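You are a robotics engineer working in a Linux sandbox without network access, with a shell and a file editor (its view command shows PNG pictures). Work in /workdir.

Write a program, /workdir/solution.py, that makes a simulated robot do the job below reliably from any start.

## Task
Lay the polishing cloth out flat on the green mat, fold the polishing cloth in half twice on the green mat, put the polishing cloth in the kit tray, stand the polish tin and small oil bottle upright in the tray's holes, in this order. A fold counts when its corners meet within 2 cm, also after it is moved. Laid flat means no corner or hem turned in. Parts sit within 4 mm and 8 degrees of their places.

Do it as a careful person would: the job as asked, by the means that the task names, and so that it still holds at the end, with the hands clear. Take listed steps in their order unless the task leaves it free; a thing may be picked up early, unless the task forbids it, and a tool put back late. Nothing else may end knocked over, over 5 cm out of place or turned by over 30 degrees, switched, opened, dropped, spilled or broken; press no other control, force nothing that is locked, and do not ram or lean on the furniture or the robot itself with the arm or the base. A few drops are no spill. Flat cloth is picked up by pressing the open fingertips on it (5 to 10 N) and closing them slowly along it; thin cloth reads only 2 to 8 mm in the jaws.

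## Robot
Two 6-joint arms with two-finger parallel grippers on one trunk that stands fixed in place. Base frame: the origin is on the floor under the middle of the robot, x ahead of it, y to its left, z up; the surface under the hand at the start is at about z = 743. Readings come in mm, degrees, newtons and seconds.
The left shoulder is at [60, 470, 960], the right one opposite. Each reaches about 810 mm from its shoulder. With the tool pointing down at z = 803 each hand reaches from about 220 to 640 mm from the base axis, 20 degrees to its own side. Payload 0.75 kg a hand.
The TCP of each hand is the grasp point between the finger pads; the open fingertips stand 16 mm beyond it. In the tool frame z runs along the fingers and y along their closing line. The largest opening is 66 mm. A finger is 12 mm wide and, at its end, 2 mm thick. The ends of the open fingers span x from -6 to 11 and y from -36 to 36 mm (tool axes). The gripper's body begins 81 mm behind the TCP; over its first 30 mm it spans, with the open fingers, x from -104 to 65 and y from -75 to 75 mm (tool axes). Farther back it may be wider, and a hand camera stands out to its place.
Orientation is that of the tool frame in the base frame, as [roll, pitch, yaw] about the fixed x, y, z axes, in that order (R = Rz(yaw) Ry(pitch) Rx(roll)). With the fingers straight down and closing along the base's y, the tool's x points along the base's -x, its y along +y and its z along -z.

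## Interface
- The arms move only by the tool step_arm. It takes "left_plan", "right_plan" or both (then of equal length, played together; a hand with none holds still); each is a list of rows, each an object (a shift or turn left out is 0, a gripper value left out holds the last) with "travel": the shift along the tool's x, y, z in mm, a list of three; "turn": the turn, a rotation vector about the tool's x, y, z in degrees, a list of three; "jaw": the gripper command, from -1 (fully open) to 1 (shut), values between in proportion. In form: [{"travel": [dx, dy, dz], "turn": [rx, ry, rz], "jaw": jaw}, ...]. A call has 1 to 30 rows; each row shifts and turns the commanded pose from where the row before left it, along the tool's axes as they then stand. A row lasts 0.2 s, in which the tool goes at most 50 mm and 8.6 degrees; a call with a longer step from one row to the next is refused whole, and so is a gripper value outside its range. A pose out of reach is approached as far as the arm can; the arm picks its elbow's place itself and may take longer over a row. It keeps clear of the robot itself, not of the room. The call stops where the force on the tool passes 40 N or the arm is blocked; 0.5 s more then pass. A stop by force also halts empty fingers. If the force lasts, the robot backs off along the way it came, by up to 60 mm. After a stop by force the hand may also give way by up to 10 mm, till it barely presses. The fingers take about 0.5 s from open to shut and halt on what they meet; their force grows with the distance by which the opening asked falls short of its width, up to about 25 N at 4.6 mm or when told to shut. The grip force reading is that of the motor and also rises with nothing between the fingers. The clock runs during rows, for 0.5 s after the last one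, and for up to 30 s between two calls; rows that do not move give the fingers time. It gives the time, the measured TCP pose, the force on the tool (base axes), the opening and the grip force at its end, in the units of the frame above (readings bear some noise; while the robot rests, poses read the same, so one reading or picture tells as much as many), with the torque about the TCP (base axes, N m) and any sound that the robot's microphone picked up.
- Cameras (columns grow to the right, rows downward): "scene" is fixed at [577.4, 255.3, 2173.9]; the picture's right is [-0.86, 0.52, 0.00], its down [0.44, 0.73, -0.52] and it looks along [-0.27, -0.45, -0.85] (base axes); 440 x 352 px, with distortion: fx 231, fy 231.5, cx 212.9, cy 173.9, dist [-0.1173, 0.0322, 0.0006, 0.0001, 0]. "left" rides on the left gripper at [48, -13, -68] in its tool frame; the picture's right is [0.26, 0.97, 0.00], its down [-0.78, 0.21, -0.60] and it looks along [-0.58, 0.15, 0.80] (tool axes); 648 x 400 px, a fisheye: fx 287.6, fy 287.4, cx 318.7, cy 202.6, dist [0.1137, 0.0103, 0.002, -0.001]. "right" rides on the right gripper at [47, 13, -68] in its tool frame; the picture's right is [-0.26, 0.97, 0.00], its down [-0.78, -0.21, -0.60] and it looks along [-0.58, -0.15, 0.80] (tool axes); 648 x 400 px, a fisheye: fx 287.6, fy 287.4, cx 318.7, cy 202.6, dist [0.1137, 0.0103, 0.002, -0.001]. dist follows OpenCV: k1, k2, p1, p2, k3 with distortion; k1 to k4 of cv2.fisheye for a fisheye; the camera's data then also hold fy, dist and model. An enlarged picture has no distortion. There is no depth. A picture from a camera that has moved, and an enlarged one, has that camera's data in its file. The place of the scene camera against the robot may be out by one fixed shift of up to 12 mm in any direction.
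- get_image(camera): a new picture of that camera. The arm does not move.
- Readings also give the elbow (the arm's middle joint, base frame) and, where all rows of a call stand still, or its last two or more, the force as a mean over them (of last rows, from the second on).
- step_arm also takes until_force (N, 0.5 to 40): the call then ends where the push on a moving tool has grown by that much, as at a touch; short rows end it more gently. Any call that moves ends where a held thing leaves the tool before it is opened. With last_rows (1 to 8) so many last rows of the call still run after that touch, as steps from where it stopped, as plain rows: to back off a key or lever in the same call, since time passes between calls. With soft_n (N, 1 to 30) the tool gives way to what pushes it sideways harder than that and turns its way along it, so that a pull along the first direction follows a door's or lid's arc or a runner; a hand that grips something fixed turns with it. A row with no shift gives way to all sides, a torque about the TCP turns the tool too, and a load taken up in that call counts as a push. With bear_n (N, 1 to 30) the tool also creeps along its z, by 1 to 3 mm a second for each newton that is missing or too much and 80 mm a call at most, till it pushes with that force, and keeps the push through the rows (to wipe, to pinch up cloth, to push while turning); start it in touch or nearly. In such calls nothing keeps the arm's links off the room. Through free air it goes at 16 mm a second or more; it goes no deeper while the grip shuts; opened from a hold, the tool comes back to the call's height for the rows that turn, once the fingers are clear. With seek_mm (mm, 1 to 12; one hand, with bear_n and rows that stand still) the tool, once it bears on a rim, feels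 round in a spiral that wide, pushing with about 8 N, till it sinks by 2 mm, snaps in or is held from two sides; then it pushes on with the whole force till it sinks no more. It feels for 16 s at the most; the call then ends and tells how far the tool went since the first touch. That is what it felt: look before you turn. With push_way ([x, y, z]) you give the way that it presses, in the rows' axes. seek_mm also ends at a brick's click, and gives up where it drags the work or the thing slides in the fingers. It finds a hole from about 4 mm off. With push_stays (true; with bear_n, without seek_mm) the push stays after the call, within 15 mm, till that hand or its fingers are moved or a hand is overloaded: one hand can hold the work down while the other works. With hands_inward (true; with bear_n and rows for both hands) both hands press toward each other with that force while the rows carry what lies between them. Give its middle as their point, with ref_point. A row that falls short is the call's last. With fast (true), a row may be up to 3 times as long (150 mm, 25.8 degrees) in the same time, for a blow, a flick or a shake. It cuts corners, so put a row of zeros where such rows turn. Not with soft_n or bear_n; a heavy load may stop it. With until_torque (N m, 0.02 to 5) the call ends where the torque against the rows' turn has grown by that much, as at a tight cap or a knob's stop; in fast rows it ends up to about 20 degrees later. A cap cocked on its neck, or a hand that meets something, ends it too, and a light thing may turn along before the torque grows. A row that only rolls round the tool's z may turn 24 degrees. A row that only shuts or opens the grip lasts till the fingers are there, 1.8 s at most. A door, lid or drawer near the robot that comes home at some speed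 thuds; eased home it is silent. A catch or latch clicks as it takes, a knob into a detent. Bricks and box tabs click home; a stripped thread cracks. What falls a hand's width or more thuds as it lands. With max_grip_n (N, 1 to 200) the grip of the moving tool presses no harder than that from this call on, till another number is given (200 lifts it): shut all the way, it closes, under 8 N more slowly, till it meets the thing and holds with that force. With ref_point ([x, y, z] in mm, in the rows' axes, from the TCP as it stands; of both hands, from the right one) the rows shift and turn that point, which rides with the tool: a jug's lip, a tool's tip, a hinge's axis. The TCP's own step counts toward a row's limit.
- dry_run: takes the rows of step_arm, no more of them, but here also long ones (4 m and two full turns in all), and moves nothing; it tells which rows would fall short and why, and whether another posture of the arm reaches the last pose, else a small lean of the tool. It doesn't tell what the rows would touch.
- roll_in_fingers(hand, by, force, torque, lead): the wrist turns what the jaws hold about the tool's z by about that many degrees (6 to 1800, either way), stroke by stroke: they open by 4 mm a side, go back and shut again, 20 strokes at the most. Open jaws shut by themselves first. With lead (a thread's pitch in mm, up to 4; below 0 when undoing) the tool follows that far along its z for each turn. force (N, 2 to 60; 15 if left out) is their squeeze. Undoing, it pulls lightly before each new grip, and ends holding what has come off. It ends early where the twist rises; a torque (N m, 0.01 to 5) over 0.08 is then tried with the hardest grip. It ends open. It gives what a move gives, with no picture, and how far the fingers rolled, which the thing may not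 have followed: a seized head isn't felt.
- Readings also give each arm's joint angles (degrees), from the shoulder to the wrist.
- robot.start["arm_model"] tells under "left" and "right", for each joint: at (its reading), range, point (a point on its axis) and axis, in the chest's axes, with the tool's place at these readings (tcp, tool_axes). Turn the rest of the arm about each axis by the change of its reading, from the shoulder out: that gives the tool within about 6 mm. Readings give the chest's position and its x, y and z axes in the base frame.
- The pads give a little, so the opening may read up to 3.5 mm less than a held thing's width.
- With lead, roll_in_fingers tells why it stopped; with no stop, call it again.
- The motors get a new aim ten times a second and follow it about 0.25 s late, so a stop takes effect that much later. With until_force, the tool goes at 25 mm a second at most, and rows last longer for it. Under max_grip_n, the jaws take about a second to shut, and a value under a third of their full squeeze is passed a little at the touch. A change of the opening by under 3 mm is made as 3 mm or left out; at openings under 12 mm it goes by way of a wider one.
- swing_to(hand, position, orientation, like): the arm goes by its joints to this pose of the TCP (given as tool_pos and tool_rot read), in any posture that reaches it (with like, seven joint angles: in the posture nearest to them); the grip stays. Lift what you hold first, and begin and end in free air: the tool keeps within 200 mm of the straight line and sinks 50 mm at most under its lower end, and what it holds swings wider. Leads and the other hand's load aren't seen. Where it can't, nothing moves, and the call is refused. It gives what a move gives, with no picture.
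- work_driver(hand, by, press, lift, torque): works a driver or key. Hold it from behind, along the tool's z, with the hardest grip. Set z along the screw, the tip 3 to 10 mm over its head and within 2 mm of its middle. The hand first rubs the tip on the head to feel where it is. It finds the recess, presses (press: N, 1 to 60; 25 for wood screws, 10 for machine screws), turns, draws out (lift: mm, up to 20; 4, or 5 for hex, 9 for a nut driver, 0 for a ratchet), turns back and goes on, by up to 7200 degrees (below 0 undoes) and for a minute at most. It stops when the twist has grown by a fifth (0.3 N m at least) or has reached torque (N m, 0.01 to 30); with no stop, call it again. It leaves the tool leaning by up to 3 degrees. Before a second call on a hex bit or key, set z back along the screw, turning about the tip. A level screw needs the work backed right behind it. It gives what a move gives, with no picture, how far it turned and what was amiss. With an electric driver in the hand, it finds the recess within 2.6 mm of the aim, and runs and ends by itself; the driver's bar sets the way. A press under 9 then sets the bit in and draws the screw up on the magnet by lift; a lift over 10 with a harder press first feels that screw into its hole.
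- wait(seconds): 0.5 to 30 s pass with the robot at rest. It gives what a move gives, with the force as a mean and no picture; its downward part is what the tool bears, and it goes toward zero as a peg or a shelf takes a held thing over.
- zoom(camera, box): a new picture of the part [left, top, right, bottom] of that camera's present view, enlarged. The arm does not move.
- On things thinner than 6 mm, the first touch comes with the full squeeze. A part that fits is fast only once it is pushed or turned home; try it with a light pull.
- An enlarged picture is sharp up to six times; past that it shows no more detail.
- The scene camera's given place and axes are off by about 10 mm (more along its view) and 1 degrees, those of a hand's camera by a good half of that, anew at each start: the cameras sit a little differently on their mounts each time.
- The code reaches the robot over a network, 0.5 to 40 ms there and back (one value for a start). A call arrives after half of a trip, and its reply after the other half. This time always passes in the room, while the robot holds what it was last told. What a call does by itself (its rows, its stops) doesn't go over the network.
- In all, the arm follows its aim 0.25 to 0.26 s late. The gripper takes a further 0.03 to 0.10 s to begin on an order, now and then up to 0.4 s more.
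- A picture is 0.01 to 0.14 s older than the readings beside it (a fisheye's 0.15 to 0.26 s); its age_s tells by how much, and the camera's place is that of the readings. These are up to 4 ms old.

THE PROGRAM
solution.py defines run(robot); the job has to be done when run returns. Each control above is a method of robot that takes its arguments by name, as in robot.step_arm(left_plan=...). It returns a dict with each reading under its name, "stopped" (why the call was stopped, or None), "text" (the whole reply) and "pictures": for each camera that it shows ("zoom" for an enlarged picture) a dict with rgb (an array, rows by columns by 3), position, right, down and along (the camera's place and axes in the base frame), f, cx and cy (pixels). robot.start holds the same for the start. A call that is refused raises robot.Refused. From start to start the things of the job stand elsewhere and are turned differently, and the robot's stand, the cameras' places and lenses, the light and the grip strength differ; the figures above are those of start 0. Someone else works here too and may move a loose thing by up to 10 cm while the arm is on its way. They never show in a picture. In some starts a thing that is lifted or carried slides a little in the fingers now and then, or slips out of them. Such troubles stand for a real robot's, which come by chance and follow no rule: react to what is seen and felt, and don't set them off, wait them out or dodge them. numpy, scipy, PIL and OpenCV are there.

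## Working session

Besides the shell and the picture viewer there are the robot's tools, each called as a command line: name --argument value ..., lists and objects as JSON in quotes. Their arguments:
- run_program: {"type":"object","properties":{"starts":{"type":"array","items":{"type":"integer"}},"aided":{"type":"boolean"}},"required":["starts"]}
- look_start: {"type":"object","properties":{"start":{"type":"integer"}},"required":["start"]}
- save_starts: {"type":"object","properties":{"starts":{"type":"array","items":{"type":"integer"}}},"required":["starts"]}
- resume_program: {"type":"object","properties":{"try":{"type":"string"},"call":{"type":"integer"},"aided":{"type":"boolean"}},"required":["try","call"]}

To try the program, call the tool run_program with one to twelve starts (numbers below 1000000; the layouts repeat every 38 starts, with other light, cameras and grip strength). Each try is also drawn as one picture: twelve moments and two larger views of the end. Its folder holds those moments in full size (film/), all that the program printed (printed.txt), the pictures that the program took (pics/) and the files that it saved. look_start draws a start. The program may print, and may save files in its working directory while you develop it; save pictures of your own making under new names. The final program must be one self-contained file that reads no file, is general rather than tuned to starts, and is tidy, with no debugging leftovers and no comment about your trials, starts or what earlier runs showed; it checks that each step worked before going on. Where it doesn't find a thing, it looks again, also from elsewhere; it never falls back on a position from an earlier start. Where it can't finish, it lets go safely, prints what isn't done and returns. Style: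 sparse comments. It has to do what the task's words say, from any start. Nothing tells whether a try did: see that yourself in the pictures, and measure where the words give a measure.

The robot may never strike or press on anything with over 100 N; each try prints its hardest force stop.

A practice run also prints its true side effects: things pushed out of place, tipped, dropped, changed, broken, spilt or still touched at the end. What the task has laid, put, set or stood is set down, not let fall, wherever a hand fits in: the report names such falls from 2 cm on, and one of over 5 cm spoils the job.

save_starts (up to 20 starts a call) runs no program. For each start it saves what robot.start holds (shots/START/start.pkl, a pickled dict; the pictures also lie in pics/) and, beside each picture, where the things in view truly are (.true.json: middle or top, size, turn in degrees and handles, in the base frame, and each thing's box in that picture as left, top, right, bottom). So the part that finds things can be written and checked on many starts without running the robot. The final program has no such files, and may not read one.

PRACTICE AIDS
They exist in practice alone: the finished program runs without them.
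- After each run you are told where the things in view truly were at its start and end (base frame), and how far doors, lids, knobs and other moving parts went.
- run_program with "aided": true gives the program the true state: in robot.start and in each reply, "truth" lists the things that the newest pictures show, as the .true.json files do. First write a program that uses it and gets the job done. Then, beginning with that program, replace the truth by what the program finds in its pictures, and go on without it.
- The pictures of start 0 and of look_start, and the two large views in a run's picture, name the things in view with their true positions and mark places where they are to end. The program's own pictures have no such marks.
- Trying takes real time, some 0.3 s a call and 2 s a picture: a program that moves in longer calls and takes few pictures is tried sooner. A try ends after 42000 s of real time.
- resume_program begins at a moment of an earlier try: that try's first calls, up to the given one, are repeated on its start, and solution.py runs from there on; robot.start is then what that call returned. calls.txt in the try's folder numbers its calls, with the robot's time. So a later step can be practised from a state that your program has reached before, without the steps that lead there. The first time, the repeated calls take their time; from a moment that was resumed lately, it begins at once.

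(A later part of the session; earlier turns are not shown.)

```bash
cd /workdir; ls; ls src dev runs; wc -l src/*.py dev/*.py; cat build.sh exp.sh
```

```text
__pycache__
build.sh
dev
exp.sh
mont.py
pics
runs
shots
solution.py
src
start0
summ.py
dev:
__pycache__
cal.pkl
cam0.py
col.py
dry.py
e1.py
e10.py
e11.py
e2.py
e3.py
e4.py
e5.py
e6.py
e7.py
e8.py
e9.py
ed.py
full.py
hook.py
k0.py
m.py
off.py
ov.py
t1.py
t10.py
t11.py
t12.py
t13.py
t14.py
t15.py
t16.py
t17.py
t18.py
t19.py
t2.py
t20.py
t3.py
t4.py
t5.py
t6.py
t7.py
t8.py
t9.py
v0.py
z.py
zs.py

runs:
003_start1
004_start0
005_start0
005_start2
005_start7
005_start9
006_start0
006_start11
006_start9
007_start0
007_start11
007_start14
007_start16
007_start7
007_start9
008_start0
008_start1
008_start11
008_start18
008_start2
008_start25
008_start26
008_start3
008_start4
008_start5
008_start7
008_start9
009_start0
009_start1
009_start18
009_start25
009_start26
009_start3
009_start4
009_start5
009_start7
010_start4
011_start4
012_start4
013_start0
013_start1
013_start18
013_start2
013_start25
013_start26
013_start3
013_start5
013_start7
013_start9
014_start4
015_start4
016_start4
017_start4
018_start4
019_start4
020_start4
021_start4
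022_start4
023_start4

src:
a_geometry.py
b_arm.py
c_view.py
d_rig.py
e_clothsight.py
f_cloth.py
   126 src/a_geometry.py
   189 src/b_arm.py
   168 src/c_view.py
   266 src/d_rig.py
   143 src/e_clothsight.py
   284 src/f_cloth.py
    32 dev/cam0.py
    22 dev/col.py
    19 dev/dry.py
    41 dev/e1.py
    19 dev/e10.py
    11 dev/e11.py
    18 dev/e2.py
    13 dev/e3.py
    24 dev/e4.py
    18 dev/e5.py
    17 dev/e6.py
    31 dev/e7.py
    23 dev/e8.py
    30 dev/e9.py
     5 dev/ed.py
  1186 dev/full.py
   113 dev/hook.py
    79 dev/k0.py
     7 dev/m.py
    40 dev/off.py
    12 dev/ov.py
    11 dev/t1.py
    10 dev/t10.py
     6 dev/t11.py
    11 dev/t12.py
     3 dev/t13.py
     4 dev/t14.py
     7 dev/t15.py
     7 dev/t16.py
    13 dev/t17.py
    12 dev/t18.py
    12 dev/t19.py
    14 dev/t2.py
    11 dev/t20.py
    26 dev/t3.py
    20 dev/t4.py
    15 dev/t5.py
     9 dev/t6.py
    21 dev/t7.py
    12 dev/t8.py
     6 dev/t9.py
    98 dev/v0.py
     3 dev/z.py
     5 dev/zs.py
  3272 total
#!/bin/bash
# joins the parts into dev/full.py
cd /workdir
python3 - <<'P'
import glob
open('dev/full.py','w').write('\n\n'.join(open(f).read() for f in sorted(glob.glob('src/*.py'))))
P
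python3 -m py_compile dev/full.py
#!/bin/bash
# exp.sh file: solution.py = parts + hooks + experiment
cd /workdir; ./build.sh && cat dev/full.py dev/hook.py $1 > solution.py && python3 -m py_compile solution.py
```

```bash
cd /workdir; cat src/a_geometry.py src/b_arm.py
```

```text
"""Spread, fold and pack a polishing cloth, then stand the tin and the bottle in the tray.

Places are given in the mat's frame: origin in the middle of its top, x away from the
robot, y to the robot's left, z up, in mm. Hand poses are those of the fingertips.
"""
import copy
import itertools

import cv2
import numpy as np
from scipy import ndimage
from scipy.optimize import least_squares
from scipy.spatial import cKDTree
from scipy.spatial.transform import Rotation

HANDS = ("left", "right")
SIDE = {"left": 1, "right": -1}
OTHER = {"left": "right", "right": "left"}
UP = np.array([0.0, 0.0, 1.0])

TIP = 16.0
FULL_GAP = 66.0
MAT_HEIGHT = 743.0
MAT_HALF = np.array([228.0, 238.0])
GRID_PITCH = 20.0
GRID_ORIGIN = np.array([10.0, 0.0])
CLOTH = 326.0


class Failure(Exception):
    """A step that could not be done."""


# ---------------------------------------------------------------- geometry

def unit(v):
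    v = np.asarray(v, float)
    return v / (np.linalg.norm(v, axis=-1, keepdims=True) + 1e-12)


def norm(v):
    return np.linalg.norm(v, axis=-1)


def perp(v):
    return np.stack([-v[..., 1], v[..., 0]], -1)


def heading(degrees):
    a = np.radians(degrees)
    return np.stack([np.cos(a), np.sin(a)], -1)


def bearing(v):
    return np.degrees(np.arctan2(v[..., 1], v[..., 0]))


def wrap(degrees):
    return (degrees + 180.0) % 360.0 - 180.0


def at(xy, z):
    return np.array([xy[0], xy[1], z], float)


def turn_about(axis, degrees):
    """Rotation matrices about a coordinate axis, for any shape of angles."""
    a = np.radians(degrees)
    i, j = (axis + 1) % 3, (axis + 2) % 3
    R = np.zeros(np.shape(a) + (3, 3))
    R[..., axis, axis] = 1
    R[..., i, i] = R[..., j, j] = np.cos(a)
    R[..., j, i] = np.sin(a)
    R[..., i, j] = -np.sin(a)
    return R


def rot_y(degrees):
    return turn_about(1, degrees)


def rot_z(degrees):
    return turn_about(2, degrees)


def rot_vec(degrees):
    return Rotation.from_rotvec(degrees, degrees=True).as_matrix()


def vec_rot(R):
    return Rotation.from_matrix(R).as_rotvec(degrees=True)


def frame(p, R=np.eye(3)):
    T = np.zeros(np.shape(R)[:-2] + (4, 4))
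    T[..., :3, :3], T[..., :3, 3], T[..., 3, 3] = R, p, 1
    return T


def shifted(T, by):
    return frame(T[..., :3, 3] + by, T[..., :3, :3])


def apply(T, points):
    return np.asarray(points, float) @ T[:3, :3].T + T[:3, 3]


def between(A, B, t):
    R = A[:3, :3] @ rot_vec(t * vec_rot(A[:3, :3].T @ B[:3, :3]))
    return frame(A[:3, 3] + t * (B[:3, 3] - A[:3, 3]), R)


def along(way, marks):
    """Poses at fractional indices into a list of poses."""
    return np.array([between(way[int(m)], way[int(m) + 1], m % 1) for m in marks - 1e-9])


def leg_lengths(ways, step, turn):
    """How many steps of this size and turn each leg of the hands' ways takes."""
    return np.max([[max(norm(B[:3, 3] - A[:3, 3]) / step, norm(vec_rot(A[:3, :3].T @ B[:3, :3])) / turn, 1e-3)
                    for A, B in zip(way, way[1:])] for way in ways.values()], 0)


def hand_pose(p, yaw, tilt=0.0):
    """Fingertips at p, level with each other, pointing down and by tilt toward yaw."""
    return frame(p, rot_z(yaw) @ rot_y(180.0 - np.asarray(tilt, float)))
# ---------------------------------------------------------------- arms

class Arm:
    """Kinematics of one arm, as read and as calibrated against the mat."""

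    # joint offsets, camera mount shift and turn, sag of shoulder and elbow
    PRIOR = np.array([1.2, 1, 1, 3, 2, 3, 6, 6, 10, 0.5, 0.5, 0.5, 0.3, 0.3])
    # balls (x, y, z from the fingertips, radius) that cover the hand; the first two are the fingers
    BALLS = np.array([[0, 16, -24, 22], [0, -16, -24, 22], [0, 25, -68, 34], [0, -25, -68, 34],
                      [0, 42, -116, 42], [0, -42, -116, 42], [0, 0, -166, 48], [0, 0, -216, 48],
                      [-76, 0, -108, 40], [40, 0, -98, 28]], float)
    RADII = np.r_[BALLS[:, 3], [45] * 4]

    def __init__(self, hand, start):
        model = start["arm_model"][hand]
        points = np.array(model["point"])
        upper = points[3] - points[1]
        self.hand = hand
        self.spin = np.sign(model["axis"][0][2])
        self.shoulder = points[1] + np.round(start["chest position"])
        self.links = norm(upper), norm(points[5] - points[3]), norm(model["tcp"] - points[5]) + TIP
        self.crook = np.degrees(np.arccos(upper[2] / norm(upper))) - model["at"][1]
        self.limits = np.delete(model["range"], 2, 0)
        self.base = np.eye(4)
        self.errors = np.zeros(len(self.PRIOR))
        self.read(start)
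        self.mount = np.linalg.inv(self.chain(self.joints)) @ camera_frame(start["pictures"][hand])
        self.command = self.joints.copy()
        self.goal = self.joints.copy()
        self.lead = np.zeros(6)

    def read(self, reply):
        key = self.hand + "_"
        if key + "tool_pos" not in reply:
            return
        R = Rotation.from_euler("xyz", reply[key + "tool_rot"], degrees=True).as_matrix()
        self.joints = self.unchain(frame(reply[key + "tool_pos"] + TIP * R[:, 2], R))
        self.force = np.array(reply.get(key + "mean force", reply[key + "wrist_force"]))
        self.gap = reply[key + "finger_gap"]

    def chain(self, q):
        """Fingertip pose in the base frame for joint angles q."""
        q = np.moveaxis(q, -1, 0)
        swivel = rot_z(self.spin * q[0])
        upper = swivel @ rot_y(q[1] + self.crook)
        fore = swivel @ rot_y(q[1] + q[2])
        tool = fore @ rot_z(self.spin * q[3]) @ rot_y(q[4]) @ rot_z(self.spin * q[5])
        tip = sum(R[..., 2] * length for R, length in zip((upper, fore, tool), self.links))
        return frame(self.shoulder + tip, tool)

    def unchain(self, T):
        """Joint angles for fingertip poses in the base frame; out of reach the arm is straight."""
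        a, b, c = self.links
        wrist = T[..., :3, 3] - c * T[..., :3, 2] - self.shoulder
        bend = np.arccos(np.clip((norm(wrist) ** 2 - a * a - b * b) / (2 * a * b), -1, 1))
        lean = np.arctan2(norm(wrist[..., :2]), wrist[..., 2])
        lean = lean - np.arctan2(b * np.sin(bend), a + b * np.cos(bend))
        swivel, lean, bend = bearing(wrist), np.degrees(lean), np.degrees(bend)
        M = np.swapaxes(rot_z(swivel) @ rot_y(lean + bend), -1, -2) @ T[..., :3, :3]
        pitch = np.degrees(np.arccos(np.clip(M[..., 2, 2], -1, 1)))
        roll = np.degrees(np.arctan2(M[..., 2, 1], -M[..., 2, 0]))
        return np.stack([self.spin * swivel, lean - self.crook, bend + self.crook,
                         self.spin * bearing(M[..., 2]), pitch, self.spin * roll], -1)

    def offsets(self, q):
        fore = np.sin(np.radians(q[..., 1] + q[..., 2]))
        upper = np.sin(np.radians(q[..., 1] + self.crook))
        d = np.zeros(q.shape) + self.errors[:6]
        d[..., 1] += self.errors[12] * (upper + 0.7 * fore - 1.4)
        d[..., 2] += self.errors[13] * (fore - 0.9)
        return d

    def place(self, q):
        """True fingertip pose in the mat's frame for the readings q."""
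        return self.base @ self.chain(q + self.offsets(q))

    def solve(self, T):
        q = self.unchain(np.linalg.inv(self.base) @ T)
        return q - self.offsets(q)

    def margin(self, T):
        """Degrees by which poses keep off joint limits and singular postures."""
        q = self.solve(T)
        low = np.maximum(self.limits[:, 0] + 4, [-120, -30, 32, -100, 14, -170])
        high = np.minimum(self.limits[:, 1] - 2, [120, 70, 165, 100, 124, 170])
        return np.minimum(q - low, high - q).min(-1)

    def balls(self, q):
        """Centres of the balls that cover hand and forearm."""
        T = self.place(q)
        hand = self.BALLS[:, :3] @ np.swapaxes(T[..., :3, :3], -1, -2) + T[..., None, :3, 3]
        forearm = (rot_z(self.spin * q[..., 0]) @ rot_y(q[..., 1] + q[..., 2]))[..., None, :, 2]
        return np.concatenate([hand, hand[..., 7:8, :] - forearm * np.arange(60, 250, 60)[:, None]], -2)

    def reaching(self, points, yaws, least=0.0):
        """Poses along a path, at these yaws, leaning outward no more than the reach needs."""
        points = np.reshape(points, (-1, 3))
        out = self.outward(points)[:, None]
        twist = rot_z(np.reshape(yaws, (-1, 1)) - out) @ rot_y(180.0)
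        tilts = np.arange(least, 96.0, 2.0)[None]
        margins = self.margin(frame(points[:, None], rot_z(out) @ rot_y(-tilts) @ twist))
        needed = tilts[0, np.argmax(np.minimum(margins, 4.0), 1)]
        run = np.r_[0, np.cumsum(norm(np.diff(points, axis=0)))]
        eased = (needed - 0.25 * np.abs(run - run[:, None])).max(1)
        return frame(points, (rot_z(out) @ rot_y(-eased[:, None]) @ twist)[:, 0])

    def carrying(self, start, points, turns=0.0, least=0.0):
        """Poses from start through the points, turned about the vertical by so much at each."""
        way = np.vstack([start[:3, 3], points])
        way = np.c_[way, self.yaw(start) + np.r_[0, np.broadcast_to(turns, len(way) - 1)]]
        marks = np.union1d(np.linspace(0, len(way) - 1, 25).round(6), np.arange(len(way)))
        dense = np.stack([np.interp(marks, np.arange(len(way)), column) for column in way.T], 1)
        poses = self.reaching(dense[:, :3], dense[:, 3], least)
        lean = vec_rot(poses[0, :3, :3].T @ start[:3, :3])
        run = np.r_[0, np.cumsum(norm(np.diff(dense[:, :3], axis=0)))]
        poses[:, :3, :3] = poses[:, :3, :3] @ rot_vec(lean * np.clip(1 - run / 150, 0, 1)[:, None])
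        return poses[1:]

    def yaw(self, T):
        """The turn of a pose about the vertical, with its lean taken out."""
        R = T[:3, :3] @ rot_y(180.0)
        yaw = np.degrees(np.arctan2(R[1, 0] - R[0, 1], R[0, 0] + R[1, 1]))
        out = self.outward(T[:3, 3])
        return out + wrap(yaw - out)

    @property
    def home(self):
        p = at(self.root + [290, -SIDE[self.hand] * 90], 250)
        return hand_pose(p, self.outward(p))

    @property
    def eye(self):
        return self.mount @ frame(self.errors[6:9], rot_vec(self.errors[9:12]))

    @property
    def pose(self):
        return self.place(self.joints)

    @property
    def target(self):
        return self.place(self.goal)

    @property
    def root(self):
        return apply(self.base, self.shoulder)[:2]

    def outward(self, p):
        return bearing(np.asarray(p)[..., :2] - self.root)


class Calibration:
    """Fits the robot's stand, joint offsets and camera mounts to views of the mat."""

    STAND = np.array([-450.0, -30.0, -MAT_HEIGHT, 0.0])
    STAND_PRIOR = np.array([300.0, 300.0, 1.0, 1.0])
    FLOOR = np.diag(np.square([0.6] * 3 + [0.15] * 3))

    def __init__(self, arms):
        self.arms = arms
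        self.shots = {hand: [] for hand in HANDS}
        self.state = np.zeros(4 + 2 * len(Arm.PRIOR))
        self.assign(self.state)

    def assign(self, state):
        stand = self.STAND + self.STAND_PRIOR * state[:4]
        for hand, errors in zip(HANDS, state[4:].reshape(2, -1)):
            self.arms[hand].base = frame(stand[:3], rot_z(stand[3]))
            self.arms[hand].errors = Arm.PRIOR * errors

    def add(self, hand, camera, covariance):
        weight = np.linalg.cholesky(np.linalg.inv(covariance + self.FLOOR)).T
        self.shots[hand].append((self.arms[hand].joints, camera, weight))

    def fit(self):
        shots = {hand: [np.array(column) for column in zip(*rows)]
                 for hand, rows in self.shots.items() if rows}

        def residuals(state):
            self.assign(state)
            out = [state]
            for hand, (joints, cameras, weights) in shots.items():
                model = self.arms[hand].place(joints) @ self.arms[hand].eye
                turn = vec_rot(model[:, :3, :3] @ np.swapaxes(cameras[:, :3, :3], 1, 2))
                miss = np.einsum("nij,nj->ni", weights, np.c_[(model - cameras)[:, :3, 3], turn])
                out.append((miss / (1 + (norm(miss)[:, None] / 6) ** 2) ** 0.25).ravel())
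            return np.concatenate(out)

        self.state = least_squares(residuals, self.state, method="lm", ftol=1e-3).x
        self.assign(self.state)
```

```bash
cd /workdir; cat src/c_view.py src/d_rig.py
```

```text
# ---------------------------------------------------------------- pictures

MAT_CHROMA = np.array([0.52, 0.29])


def camera_frame(picture):
    u, _, v = np.linalg.svd(np.array([picture[k] for k in ("right", "down", "along")], float).T)
    return frame(picture["position"], u @ v)


def disc(radius):
    size = 2 * int(round(radius)) + 1
    return cv2.getStructuringElement(cv2.MORPH_ELLIPSE, (size, size))


def shrink(mask, radius):
    return cv2.erode(mask.astype(np.uint8), disc(radius)) > 0


def grow(mask, radius):
    return cv2.dilate(mask.astype(np.uint8), disc(radius)) > 0


def blur(image, sigma):
    return cv2.GaussianBlur(image.astype(np.float32), (0, 0), sigma)


class Lens:
    def __init__(self, picture):
        self.size = np.array(picture["rgb"].shape[1::-1])
        self.focal = np.array([picture["f"], picture.get("fy", picture["f"])])
        self.centre = np.array([picture["cx"], picture["cy"]])
        self.angles = np.linspace(0, 1.45, 3000)
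        k = picture.get("dist", np.zeros(5))
        if picture.get("model") == "fisheye":
            self.radii = self.angles * np.polyval([*k[3::-1], 1], self.angles ** 2)
        else:
            r = np.tan(self.angles)
            self.radii = np.maximum.accumulate(r * np.polyval([k[4], k[1], k[0], 1], r * r))

    def pixels(self, points):
        angle = np.arctan2(norm(points[..., :2]), points[..., 2])
        radius = np.interp(angle, self.angles, self.radii)
        return unit(points[..., :2]) * radius[..., None] * self.focal + self.centre

    def rays(self, pixels):
        flat = (np.asarray(pixels, float) - self.centre) / self.focal
        angle = np.interp(norm(flat), self.radii, self.angles)[..., None]
        return np.concatenate([unit(flat) * np.sin(angle), np.cos(angle)], -1)


class View:
    """A picture with its camera's pose and its colours as logs of green over red and blue."""

    def __init__(self, picture, pose, cast=None):
        self.rgb = np.asarray(picture["rgb"])
        self.lens = Lens(picture)
        self.pose = pose
        logs = np.log(blur(self.rgb, 0.9) + 3)
        self.light = logs[..., 1]
        chroma = self.light[..., None] - logs[..., ::2]
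        sample = chroma[::3, ::3][self.light[::3, ::3] > 3.6] - MAT_CHROMA
        if cast is None:
            green = sample[(np.abs(sample.sum(1)) < 0.24) & (np.abs(sample[:, 0] - sample[:, 1]) < 0.8)]
            cast = np.median(green, 0) if len(green) > 300 else np.zeros(2)
        self.cast = cast
        for radius in (0.12, 0.08):
            near = sample[norm(sample - self.cast) < radius]
            if len(near) > 1000:
                self.cast = np.median(near, 0)
        chroma = chroma - self.cast.astype(np.float32)
        self.over_red, self.over_blue = chroma[..., 0], chroma[..., 1]
        self.mat = (norm(chroma - MAT_CHROMA) < 0.17) & (self.light > 3.3)

    def project(self, points):
        return self.lens.pixels(apply(np.linalg.inv(self.pose), points))

    def ground(self, pixels, z=0.0):
        """Where the pixels' rays meet the level z."""
        d = self.lens.rays(pixels) @ self.pose[:3, :3].T
        return self.pose[:3, 3] + d * ((z - self.pose[2, 3]) / np.minimum(d[..., 2], -1e-3))[..., None]


def grid_points(view):
    """Points on the mat's printed lines: pixels, normals and weights."""
    grey = blur(np.log(view.rgb.sum(2, dtype=np.float32) + 10), 1.5)
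    gy, gx = np.gradient(grey)
    gxy, gxx = np.gradient(gx)
    gyy = np.gradient(gy, axis=0)
    spread = np.hypot(gxx - gyy, 2 * gxy)
    curve = (spread - gxx - gyy) / 2
    strength = np.minimum(curve, spread)
    normal = heading(np.degrees(np.arctan2(-2 * gxy, gyy - gxx)) / 2)
    offset = (gx * normal[..., 0] + gy * normal[..., 1]) / np.maximum(curve, 1e-6)
    keep = shrink(grow(view.mat, 1), 5) & (np.abs(offset) < 0.6) & (strength > 0)
    keep[:3] = keep[-3:] = keep[:, :3] = keep[:, -3:] = False
    if keep.sum() < 300:
        return None
    keep &= strength > np.percentile(strength[keep], 55)
    pixels = np.argwhere(keep)[:, ::-1] + normal[keep] * offset[keep][:, None]
    return pixels, normal[keep], np.minimum(strength[keep] / np.percentile(strength[keep], 70), 1) ** 2


def fit_grid(view, shift_sigma, turn_sigma):
    """Camera pose and covariance that put the printed lines on the grid, up to whole cells."""
    found = grid_points(view)
    if found is None:
        return None
    pixels, normals, weights = found
    points = view.ground(pixels)
    along = np.abs(unit(view.ground(pixels + perp(normals)) - points))
    across = np.eye(3)[(along[:, 0] > along[:, 1]).astype(int)]
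    scale = np.abs(((view.ground(pixels + normals) - points) * across).sum(1))
    keep = ((along * across).sum(1) < 0.35) & (scale < 3)
    if keep.sum() < 250:
        return None
    pixels, weights, across, scale, points = (a[keep] for a in (pixels, weights, across, scale, points))
    rays = view.lens.rays(pixels)

    def off_line(p):
        d = ((p[:, :2] - GRID_ORIGIN) * across[:, :2]).sum(1)
        return (d + GRID_PITCH / 2) % GRID_PITCH - GRID_PITCH / 2

    seeds = points[::max(1, len(points) // 150), :2]
    distances = norm(seeds[:, None] - points[None, :, :2])
    window = np.exp(-0.5 * (distances / 28) ** 2) * weights
    phases = window @ (np.exp(2j * np.pi * off_line(points) / GRID_PITCH)[:, None] * across[:, :2])
    best = np.argmax(np.abs(phases).min(1) / np.sqrt(window.sum(1) + 10))
    pose = shifted(view.pose, at(-np.angle(phases[best]) / (2 * np.pi) * GRID_PITCH, 0))
    prior = np.diag([shift_sigma ** -2.0] * 3 + [turn_sigma ** -2.0] * 3)
    total = np.zeros(6)
    for radius, cut in zip((35, 35, 50, 50, 70, 70, 100, 100, 140, 190, 250, 350, 700, 700, 700),
                           (5, 4, 4, 3, 3, 3, 3, 2, 2, 2, 2, 2, 1, 0.5, 0.5)):
        d = rays @ pose[:3, :3].T
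        reach = d * (-pose[2, 3] / np.minimum(d[:, 2:], -1e-3))
        miss = off_line(pose[:3, 3] + reach)
        slope = across - UP * ((reach * across).sum(1) / reach[:, 2])[:, None]
        J = np.c_[slope, np.radians(np.cross(reach, slope))]
        w = np.clip(1 - (miss / (cut + 1.2 * scale)) ** 2, 0, 1) ** 2
        w *= 0.3 * weights * (distances[best] < radius) / (scale ** 2 + 0.1)
        information = J.T @ (J * w[:, None]) + prior
        step = -np.linalg.solve(information, J.T @ (w * miss) + prior @ total)
        total += step
        pose = frame(pose[:3, 3] + step[:3], rot_vec(step[3:]) @ pose[:3, :3])
    agree = (weights * np.cos(2 * np.pi * miss / GRID_PITCH)) @ across[:, :2]
    if (agree / (weights @ across[:, :2] + 10)).min() < 0.5:
        return None
    return pose, np.linalg.inv(information)


def fit_cells(view, pose, span):
    """Whole-cell shifts of the camera that fit the mat's edges about equally well."""
    v, u = np.mgrid[2:view.rgb.shape[0]:3, 2:view.rgb.shape[1]:3]
    d = view.lens.rays(np.stack([u, v], -1)) @ pose[:3, :3].T
    points = pose[:2, 3] - d[..., :2] * pose[2, 3] / np.minimum(d[..., 2:], -1e-3)
    near = np.abs(points).max(-1) < 400 + span
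    bench = (view.over_blue < -0.02) & (view.over_red > 0.08) & (view.light > 4)
    on, off = (points[shrink(mask, 2)[v, u] & near] for mask in (view.mat, bench))
    shifts = GRID_PITCH * np.arange(-(span // GRID_PITCH), span // GRID_PITCH + 1)

    def inside(p, slack):
        x, y = (np.abs(p[:, a] + shifts[:, None]) < MAT_HALF[a] + slack for a in (0, 1))
        return x.astype(np.float32) @ y.astype(np.float32).T

    wrong = len(on) - inside(on, 3) + inside(off, -3)
    if wrong.min() > 0.03 * len(on):
        return np.zeros((0, 2))
    return shifts[np.argwhere(wrong < wrong.min() + 8)]
# ---------------------------------------------------------------- moving and looking

class Rig:
    """Both arms and their cameras."""

    FRICTION = np.array([0.25, 0.5, 0.45, 0.3, 0.3, 0.35])
    PLATE_EDGE = np.array([182.0, 0.0, 835.0])
    LEANS = np.moveaxis(np.mgrid[-90:91:6.0, -90:91:6.0], 0, -1)

    def __init__(self, robot):
        self.robot = robot
        self.arms = {hand: Arm(hand, robot.start) for hand in HANDS}
        self.lenses = {hand: Lens(robot.start["pictures"][hand]) for hand in HANDS}
        self.calibration = Calibration(self.arms)
        self.casts = {}
        self.things = {}
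        self.at_rest = True

    def send(self, joints, gaps=None, **options):
        """Plays rows of joint commands; returns why the robot stopped, if it did."""
        count = max(len(rows) for rows in joints.values())
        for first in range(0, count, 30):
            plans, sent = {}, {}
            for hand, rows in joints.items():
                arm = self.arms[hand]
                index = np.arange(first, min(first + 30, count))
                sent[hand] = np.vstack([arm.command, np.asarray(rows)[np.minimum(index, len(rows) - 1)]])
                tools = arm.chain(sent[hand]) @ frame(-TIP * UP)
                plan = [{"travel": step[:3, 3].tolist(), "turn": vec_rot(step[:3, :3]).tolist()}
                        for step in np.linalg.inv(tools[:-1]) @ tools[1:]]
                if gaps and hand in gaps:
                    openings = np.atleast_1d(gaps[hand])
                    for row, i in zip(plan, index):
                        row["jaw"] = float(1 - 2 * openings[min(i, len(openings) - 1)] / FULL_GAP)
                plans[hand + "_plan"] = plan
            reply = self.robot.step_arm(**plans, **options)
            self.at_rest = False
            for hand, arm in self.arms.items():
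                arm.read(reply)
                if hand in sent:
                    arm.command = sent[hand][-1]
                    if reply["stopped"]:
                        arm.command, arm.goal, arm.lead = arm.joints.copy(), arm.joints.copy(), np.zeros(6)
            if reply["stopped"]:
                return reply["stopped"]
        return None

    def follow(self, joints, gaps=None, **options):
        """Follows joint paths, leading each joint by its friction."""
        commands = {}
        for hand, path in joints.items():
            arm = self.arms[hand]
            commands[hand] = []
            for q in path:
                share = np.minimum(np.abs(q - arm.goal) / 0.4, 1)
                arm.lead = arm.lead + share * (np.sign(q - arm.goal) * self.FRICTION - arm.lead)
                arm.goal = q
                commands[hand].append(q + arm.lead)
        return self.send(commands, gaps, **options)

    def room(self, hand, joints):
        """Clearance of an arm from the bench, the robot's own plate and the things about."""
        arm = self.arms[hand]
        balls = arm.balls(joints)
        plate = apply(arm.base, self.PLATE_EDGE)
        gaps = [balls[..., 2:, 2] - arm.RADII[2:], norm(np.maximum((balls - plate)[..., ::2], 0)) - arm.RADII]
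        for centre, half, top in self.things.values():
            outside = np.concatenate([np.abs(balls[..., :2] - centre) - half, balls[..., 2:] - top], -1)
            gaps.append(norm(np.maximum(outside, 0)) - arm.RADII)
        return np.concatenate(gaps, -1).min(-1)

    def apart(self, joints):
        """Clearance between the arms; one that is not named stands still."""
        left, right = (arm.balls(joints.get(hand, arm.goal)) for hand, arm in self.arms.items())
        gaps = norm(left[..., :, None, :] - right[..., None, :, :]) - Arm.RADII - Arm.RADII[:, None]
        return gaps.min((-1, -2))

    def feasible(self, poses, slack=0.0):
        """Which of the hands' poses are within reach and clear of everything."""
        joints = {hand: self.arms[hand].solve(T) for hand, T in poses.items()}
        ok = self.apart(joints) > 10 - 5 * slack
        for hand, T in poses.items():
            ok = ok & (self.arms[hand].margin(T) > -slack) & (self.room(hand, joints[hand]) > 6 - 3 * slack)
        return ok

    def move(self, ways, speed=150.0, gaps=None, rest=0, ease=False, **options):
        """Moves the hands together along straight lines through their lists of poses."""
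        ways = {hand: [self.arms[hand].target, *np.reshape(way, (-1, 4, 4))] for hand, way in ways.items()}
        times = np.r_[0, np.cumsum(leg_lengths(ways, 0.2 * speed, 6))]
        count = int(np.ceil(times[-1])) + 3 * ease
        pace = np.minimum(np.minimum(np.arange(count), np.arange(count)[::-1]) + 1, 4 if ease else 1)
        ticks = np.r_[np.cumsum(pace) / pace.sum(), np.ones(rest)] * times[-1]
        poses = {hand: along(way, np.interp(ticks, times, np.arange(len(times)))) for hand, way in ways.items()}
        if not self.feasible({hand: T[min(2, count - 1):] for hand, T in poses.items()}, slack=3).all():
            raise Failure("a move was out of reach or in the way of something")
        return self.follow({hand: self.arms[hand].solve(T) for hand, T in poses.items()}, gaps, **options)

    def strains(self, hand, ideal, partner=None):
        """Costs of a grid of leans from an ideal pose, and the grid's two axes.

        With the other hand's fingertips at partner, leaning about the line to it is cheap."""
        arm, point = self.arms[hand], ideal[:3, 3]
        line = heading(arm.outward(point)) if partner is None else (partner - point)[:2]
        axes = unit([at(line, 0), at(perp(line), 0)])
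        poses = frame(point, rot_vec(self.LEANS.reshape(-1, 2) @ axes) @ ideal[:3, :3])
        joints = arm.solve(poses)
        if partner is None:
            spare = self.apart({hand: joints}) - 20
        else:
            spare = norm(line) / 2 - 7 - ((arm.balls(joints) - point) @ axes[0] + arm.RADII)[:, :len(arm.BALLS)].max(1)
        short = np.maximum([4 - arm.margin(poses), 6 - self.room(hand, joints) / 2, -spare / 2], 0).sum(0)
        costs = norm(self.LEANS / [70, 70 if partner is None else 40]) ** 2
        return costs + 0.3 * short.reshape(costs.shape) ** 2, axes

    def leaning(self, hand, ideals, partners):
        """Poses near the ideal ones that lean smoothly, and no more than reach and room need."""
        costs, axes = zip(*(self.strains(hand, T, partner) for T, partner in zip(ideals, partners)))
        size = len(self.LEANS)
        totals = [(norm(self.LEANS) / 16) ** 2 + costs[0]]
        steps = -(norm(self.LEANS[size // 2 - 2:size // 2 + 3, size // 2 - 2:size // 2 + 3]) / 16) ** 2
        for cost in costs[1:]:
            totals.append(ndimage.grey_erosion(totals[-1], structure=steps, mode="nearest") + cost)
        leans = []
        for total in totals[::-1]:
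            step = (norm(self.LEANS - leans[-1]) / 16) ** 2 if leans else 0
            leans.append(self.LEANS.reshape(-1, 2)[np.argmin(total + step)])
        leans = ndimage.gaussian_filter1d(leans[::-1], 0.7, axis=0, mode="nearest")
        return frame(ideals[:, :3, 3], rot_vec(np.einsum("ni,nij->nj", leans, axes)) @ ideals[:, :3, :3])

    def steer(self, ways):
        """Close-set poses along lists of ideal poses, leant to stay within reach."""
        ways = {hand: [self.arms[hand].target, *np.reshape(way, (-1, 4, 4))] for hand, way in ways.items()}
        counts = np.ceil(leg_lengths(ways, 22, 8))
        marks = np.concatenate([leg + np.arange(1, count + 1) / count for leg, count in enumerate(counts)])
        ideals = {hand: along(way, marks) for hand, way in ways.items()}
        return {hand: self.leaning(hand, T, ideals[OTHER[hand]][:, :3, 3] if len(ways) == 2 else [None] * len(T))
                for hand, T in ideals.items()}

    def route(self, stages):
        """Joint paths through these stages, or None if they come too near something."""
        here = {hand: arm.goal for hand, arm in self.arms.items()}
        legs = []
        for stage in stages:
            count = 1
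            for hand, end in stage.items():
                tools = self.arms[hand].chain(np.linspace(here[hand], end, 21))
                steps = np.linalg.inv(tools[:-1]) @ tools[1:]
                count = max(count, norm(steps[:, :3, 3]).max() / 1.9, norm(vec_rot(steps[:, :3, :3])).max() / 0.31)
            ticks = np.cumsum(np.r_[0, np.ones(int(count + 0.4)), 0.5, 0.15])[:, None]
            legs.append({hand: q + (stage.get(hand, q) - q) * ticks / ticks[-1] for hand, q in here.items()})
            here.update(stage)
            checks = [(self.apart(legs[-1]), 25)]
            for hand in stage:
                checks.append((self.room(hand, legs[-1][hand]), 25))
                checks.append((self.arms[hand].place(legs[-1][hand])[:, 2, 3], 100))
            if any(gaps.min() < min(wanted, gaps[0] - 3, gaps[-1] - 3) for gaps, wanted in checks):
                return None
        moving = {hand for stage in stages for hand in stage}
        return {hand: np.vstack([leg[hand][1:] for leg in legs]) for hand in moving}

    def swing(self, poses, gaps=None):
        """Moves the hands through free air by their joints, by a detour if need be."""
        ends = {hand: self.arms[hand].solve(pose) for hand, pose in poses.items()}
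        homes = {hand: self.arms[hand].solve(self.arms[hand].home) for hand in poses}
        singly = [{hand: end} for hand, end in ends.items()]
        plans = [[ends], singly, singly[::-1]]
        for share in (0.15, 0.3, 0.6, 1.0):
            plans.append([{hand: share * homes[hand] + (1 - share) * (self.arms[hand].goal + end) / 2
                           for hand, end in ends.items()}, ends])
        for order in itertools.permutations(poses):
            backs = [{hand: np.r_[self.arms[hand].goal[0], homes[hand][1:5], self.arms[hand].goal[5]]} for hand in order]
            fronts = {hand: np.r_[end[0], homes[hand][1:5], end[5]] for hand, end in ends.items()}
            plans.append([*backs, fronts, *singly])
        for stages in plans:
            joints = self.route(stages)
            if joints:
                stopped = self.follow(joints, gaps)
                if stopped:
                    raise Failure("an arm was stopped on its way")
                self.trim(joints, 0.5)
                return
        raise Failure("no clear way for the arms")

    def withdraw(self, hands=HANDS):
        """Raises the hands and takes them to their places of rest."""
        low = {hand: self.arms[hand] for hand in hands if self.arms[hand].target[2, 3] < 60}
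        if low:
            self.move({hand: shifted(arm.target, UP * (70 - arm.target[2, 3])) for hand, arm in low.items()})
        self.swing({hand: self.arms[hand].home for hand in hands})

    def trim(self, hands, share=1.0):
        """After a move in free air, puts what the hands fell short by down to their commands."""
        for hand in hands:
            arm = self.arms[hand]
            arm.command = arm.command + share * (arm.joints - arm.goal)

    def pause(self, seconds=0.5):
        reply = self.robot.wait(seconds=seconds)
        self.at_rest = True
        for arm in self.arms.values():
            arm.read(reply)

    def look(self, hand, learn=True):
        """A picture from a hand; where the mat is in it, the calibration learns from it."""
        arm = self.arms[hand]
        if not self.at_rest:
            self.pause()
        picture = self.robot.get_image(camera=hand)["pictures"][hand]
        view = View(picture, arm.pose @ arm.eye, self.casts.get(hand))
        known = len(self.calibration.shots[hand])
        found = learn and fit_grid(view, *((15, 5) if known < 4 else (4, 1)))
        if not found:
            return view
        pose, covariance = found
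        self.casts[hand] = view.cast
        shifts = fit_cells(view, pose, 300 if known < 1 else 60)
        strays = norm(shifts + pose[:2, 3] - view.pose[:2, 3])
        if len(shifts) == 1 and known < 4 or len(shifts) and known >= 3 and strays.min() < 7:
            view.pose = shifted(pose, at(shifts[np.argmin(strays)], 0))
            self.calibration.add(hand, view.pose, covariance)
            self.calibration.fit()
        return view

    def zoom(self, hand, view, points):
        """An enlarged picture of the part of a view, just taken, that holds these points."""
        pixels = view.project(points)
        low, high = np.maximum(pixels.min(0), 0), np.minimum(pixels.max(0), view.lens.size)
        if (high - low).min() < 10:
            return view
        picture = self.robot.zoom(camera=hand, box=[int(x) for x in (*low, *high)])["pictures"]["zoom"]
        return View(picture, view.pose, view.cast)

    def viewpoint(self, hand, point, distance, yaw, slant, row=85):
        """Hand pose that shows the point in this picture row, looking along yaw at this slant."""
        arm, lens = self.arms[hand], self.lenses[hand]
        ray = arm.eye[:3, :3] @ lens.rays([lens.centre[0], row])
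        right = unit(arm.eye[:3, 0] - ray * (ray @ arm.eye[:3, 0]))
        sight = hand_pose(point, yaw, slant)[..., :3, :3]
        R = sight @ np.array([np.cross(right, ray), right, ray])
        return frame(point - distance * sight[..., 2] - R @ arm.eye[:3, 3], R)

    def calibrate(self):
        """Looks at the mat from a spread of postures."""
        # x and y of the point looked at, distance, turn from the arm's direction, slant
        stations = [(0, 60, 450, 0, 22), (-40, 120, 380, 50, 15), (40, 130, 380, -45, 20),
                    (-120, 170, 260, 85, 15), (60, 180, 260, 0, 35), (-130, 170, 240, -70, 15),
                    (-140, 170, 230, 0, -12), (-60, 100, 420, 20, 10), (0, 150, 330, -20, 30),
                    (-100, 150, 300, 40, 25), (-80, 140, 300, -50, 5)]
        for x, y, distance, turn, slant in stations:
            poses = {}
            for hand, arm in self.arms.items():
                point = np.array([x, SIDE[hand] * y, 0.0])
                options = self.viewpoint(hand, point, distance, arm.outward(point) + SIDE[hand] * turn,
                                         slant + np.arange(0, 30, 5))
                options = options[(arm.margin(options) > 0) & (self.room(hand, arm.solve(options)) > 15)]
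                if len(options) and len(self.calibration.shots[hand]) < 7:
                    poses[hand] = options[0]
            if len(poses) == 2 and not self.feasible(poses):
                hand = min(HANDS, key=lambda h: -len(self.calibration.shots[h]))
                poses[hand] = self.arms[hand].home
            if poses and self.feasible(poses):
                self.swing(poses, dict.fromkeys(poses, FULL_GAP))
                for hand in poses:
                    self.look(hand)
        if min(len(shots) for shots in self.calibration.shots.values()) < 4:
            raise Failure("the green mat was not found")
```

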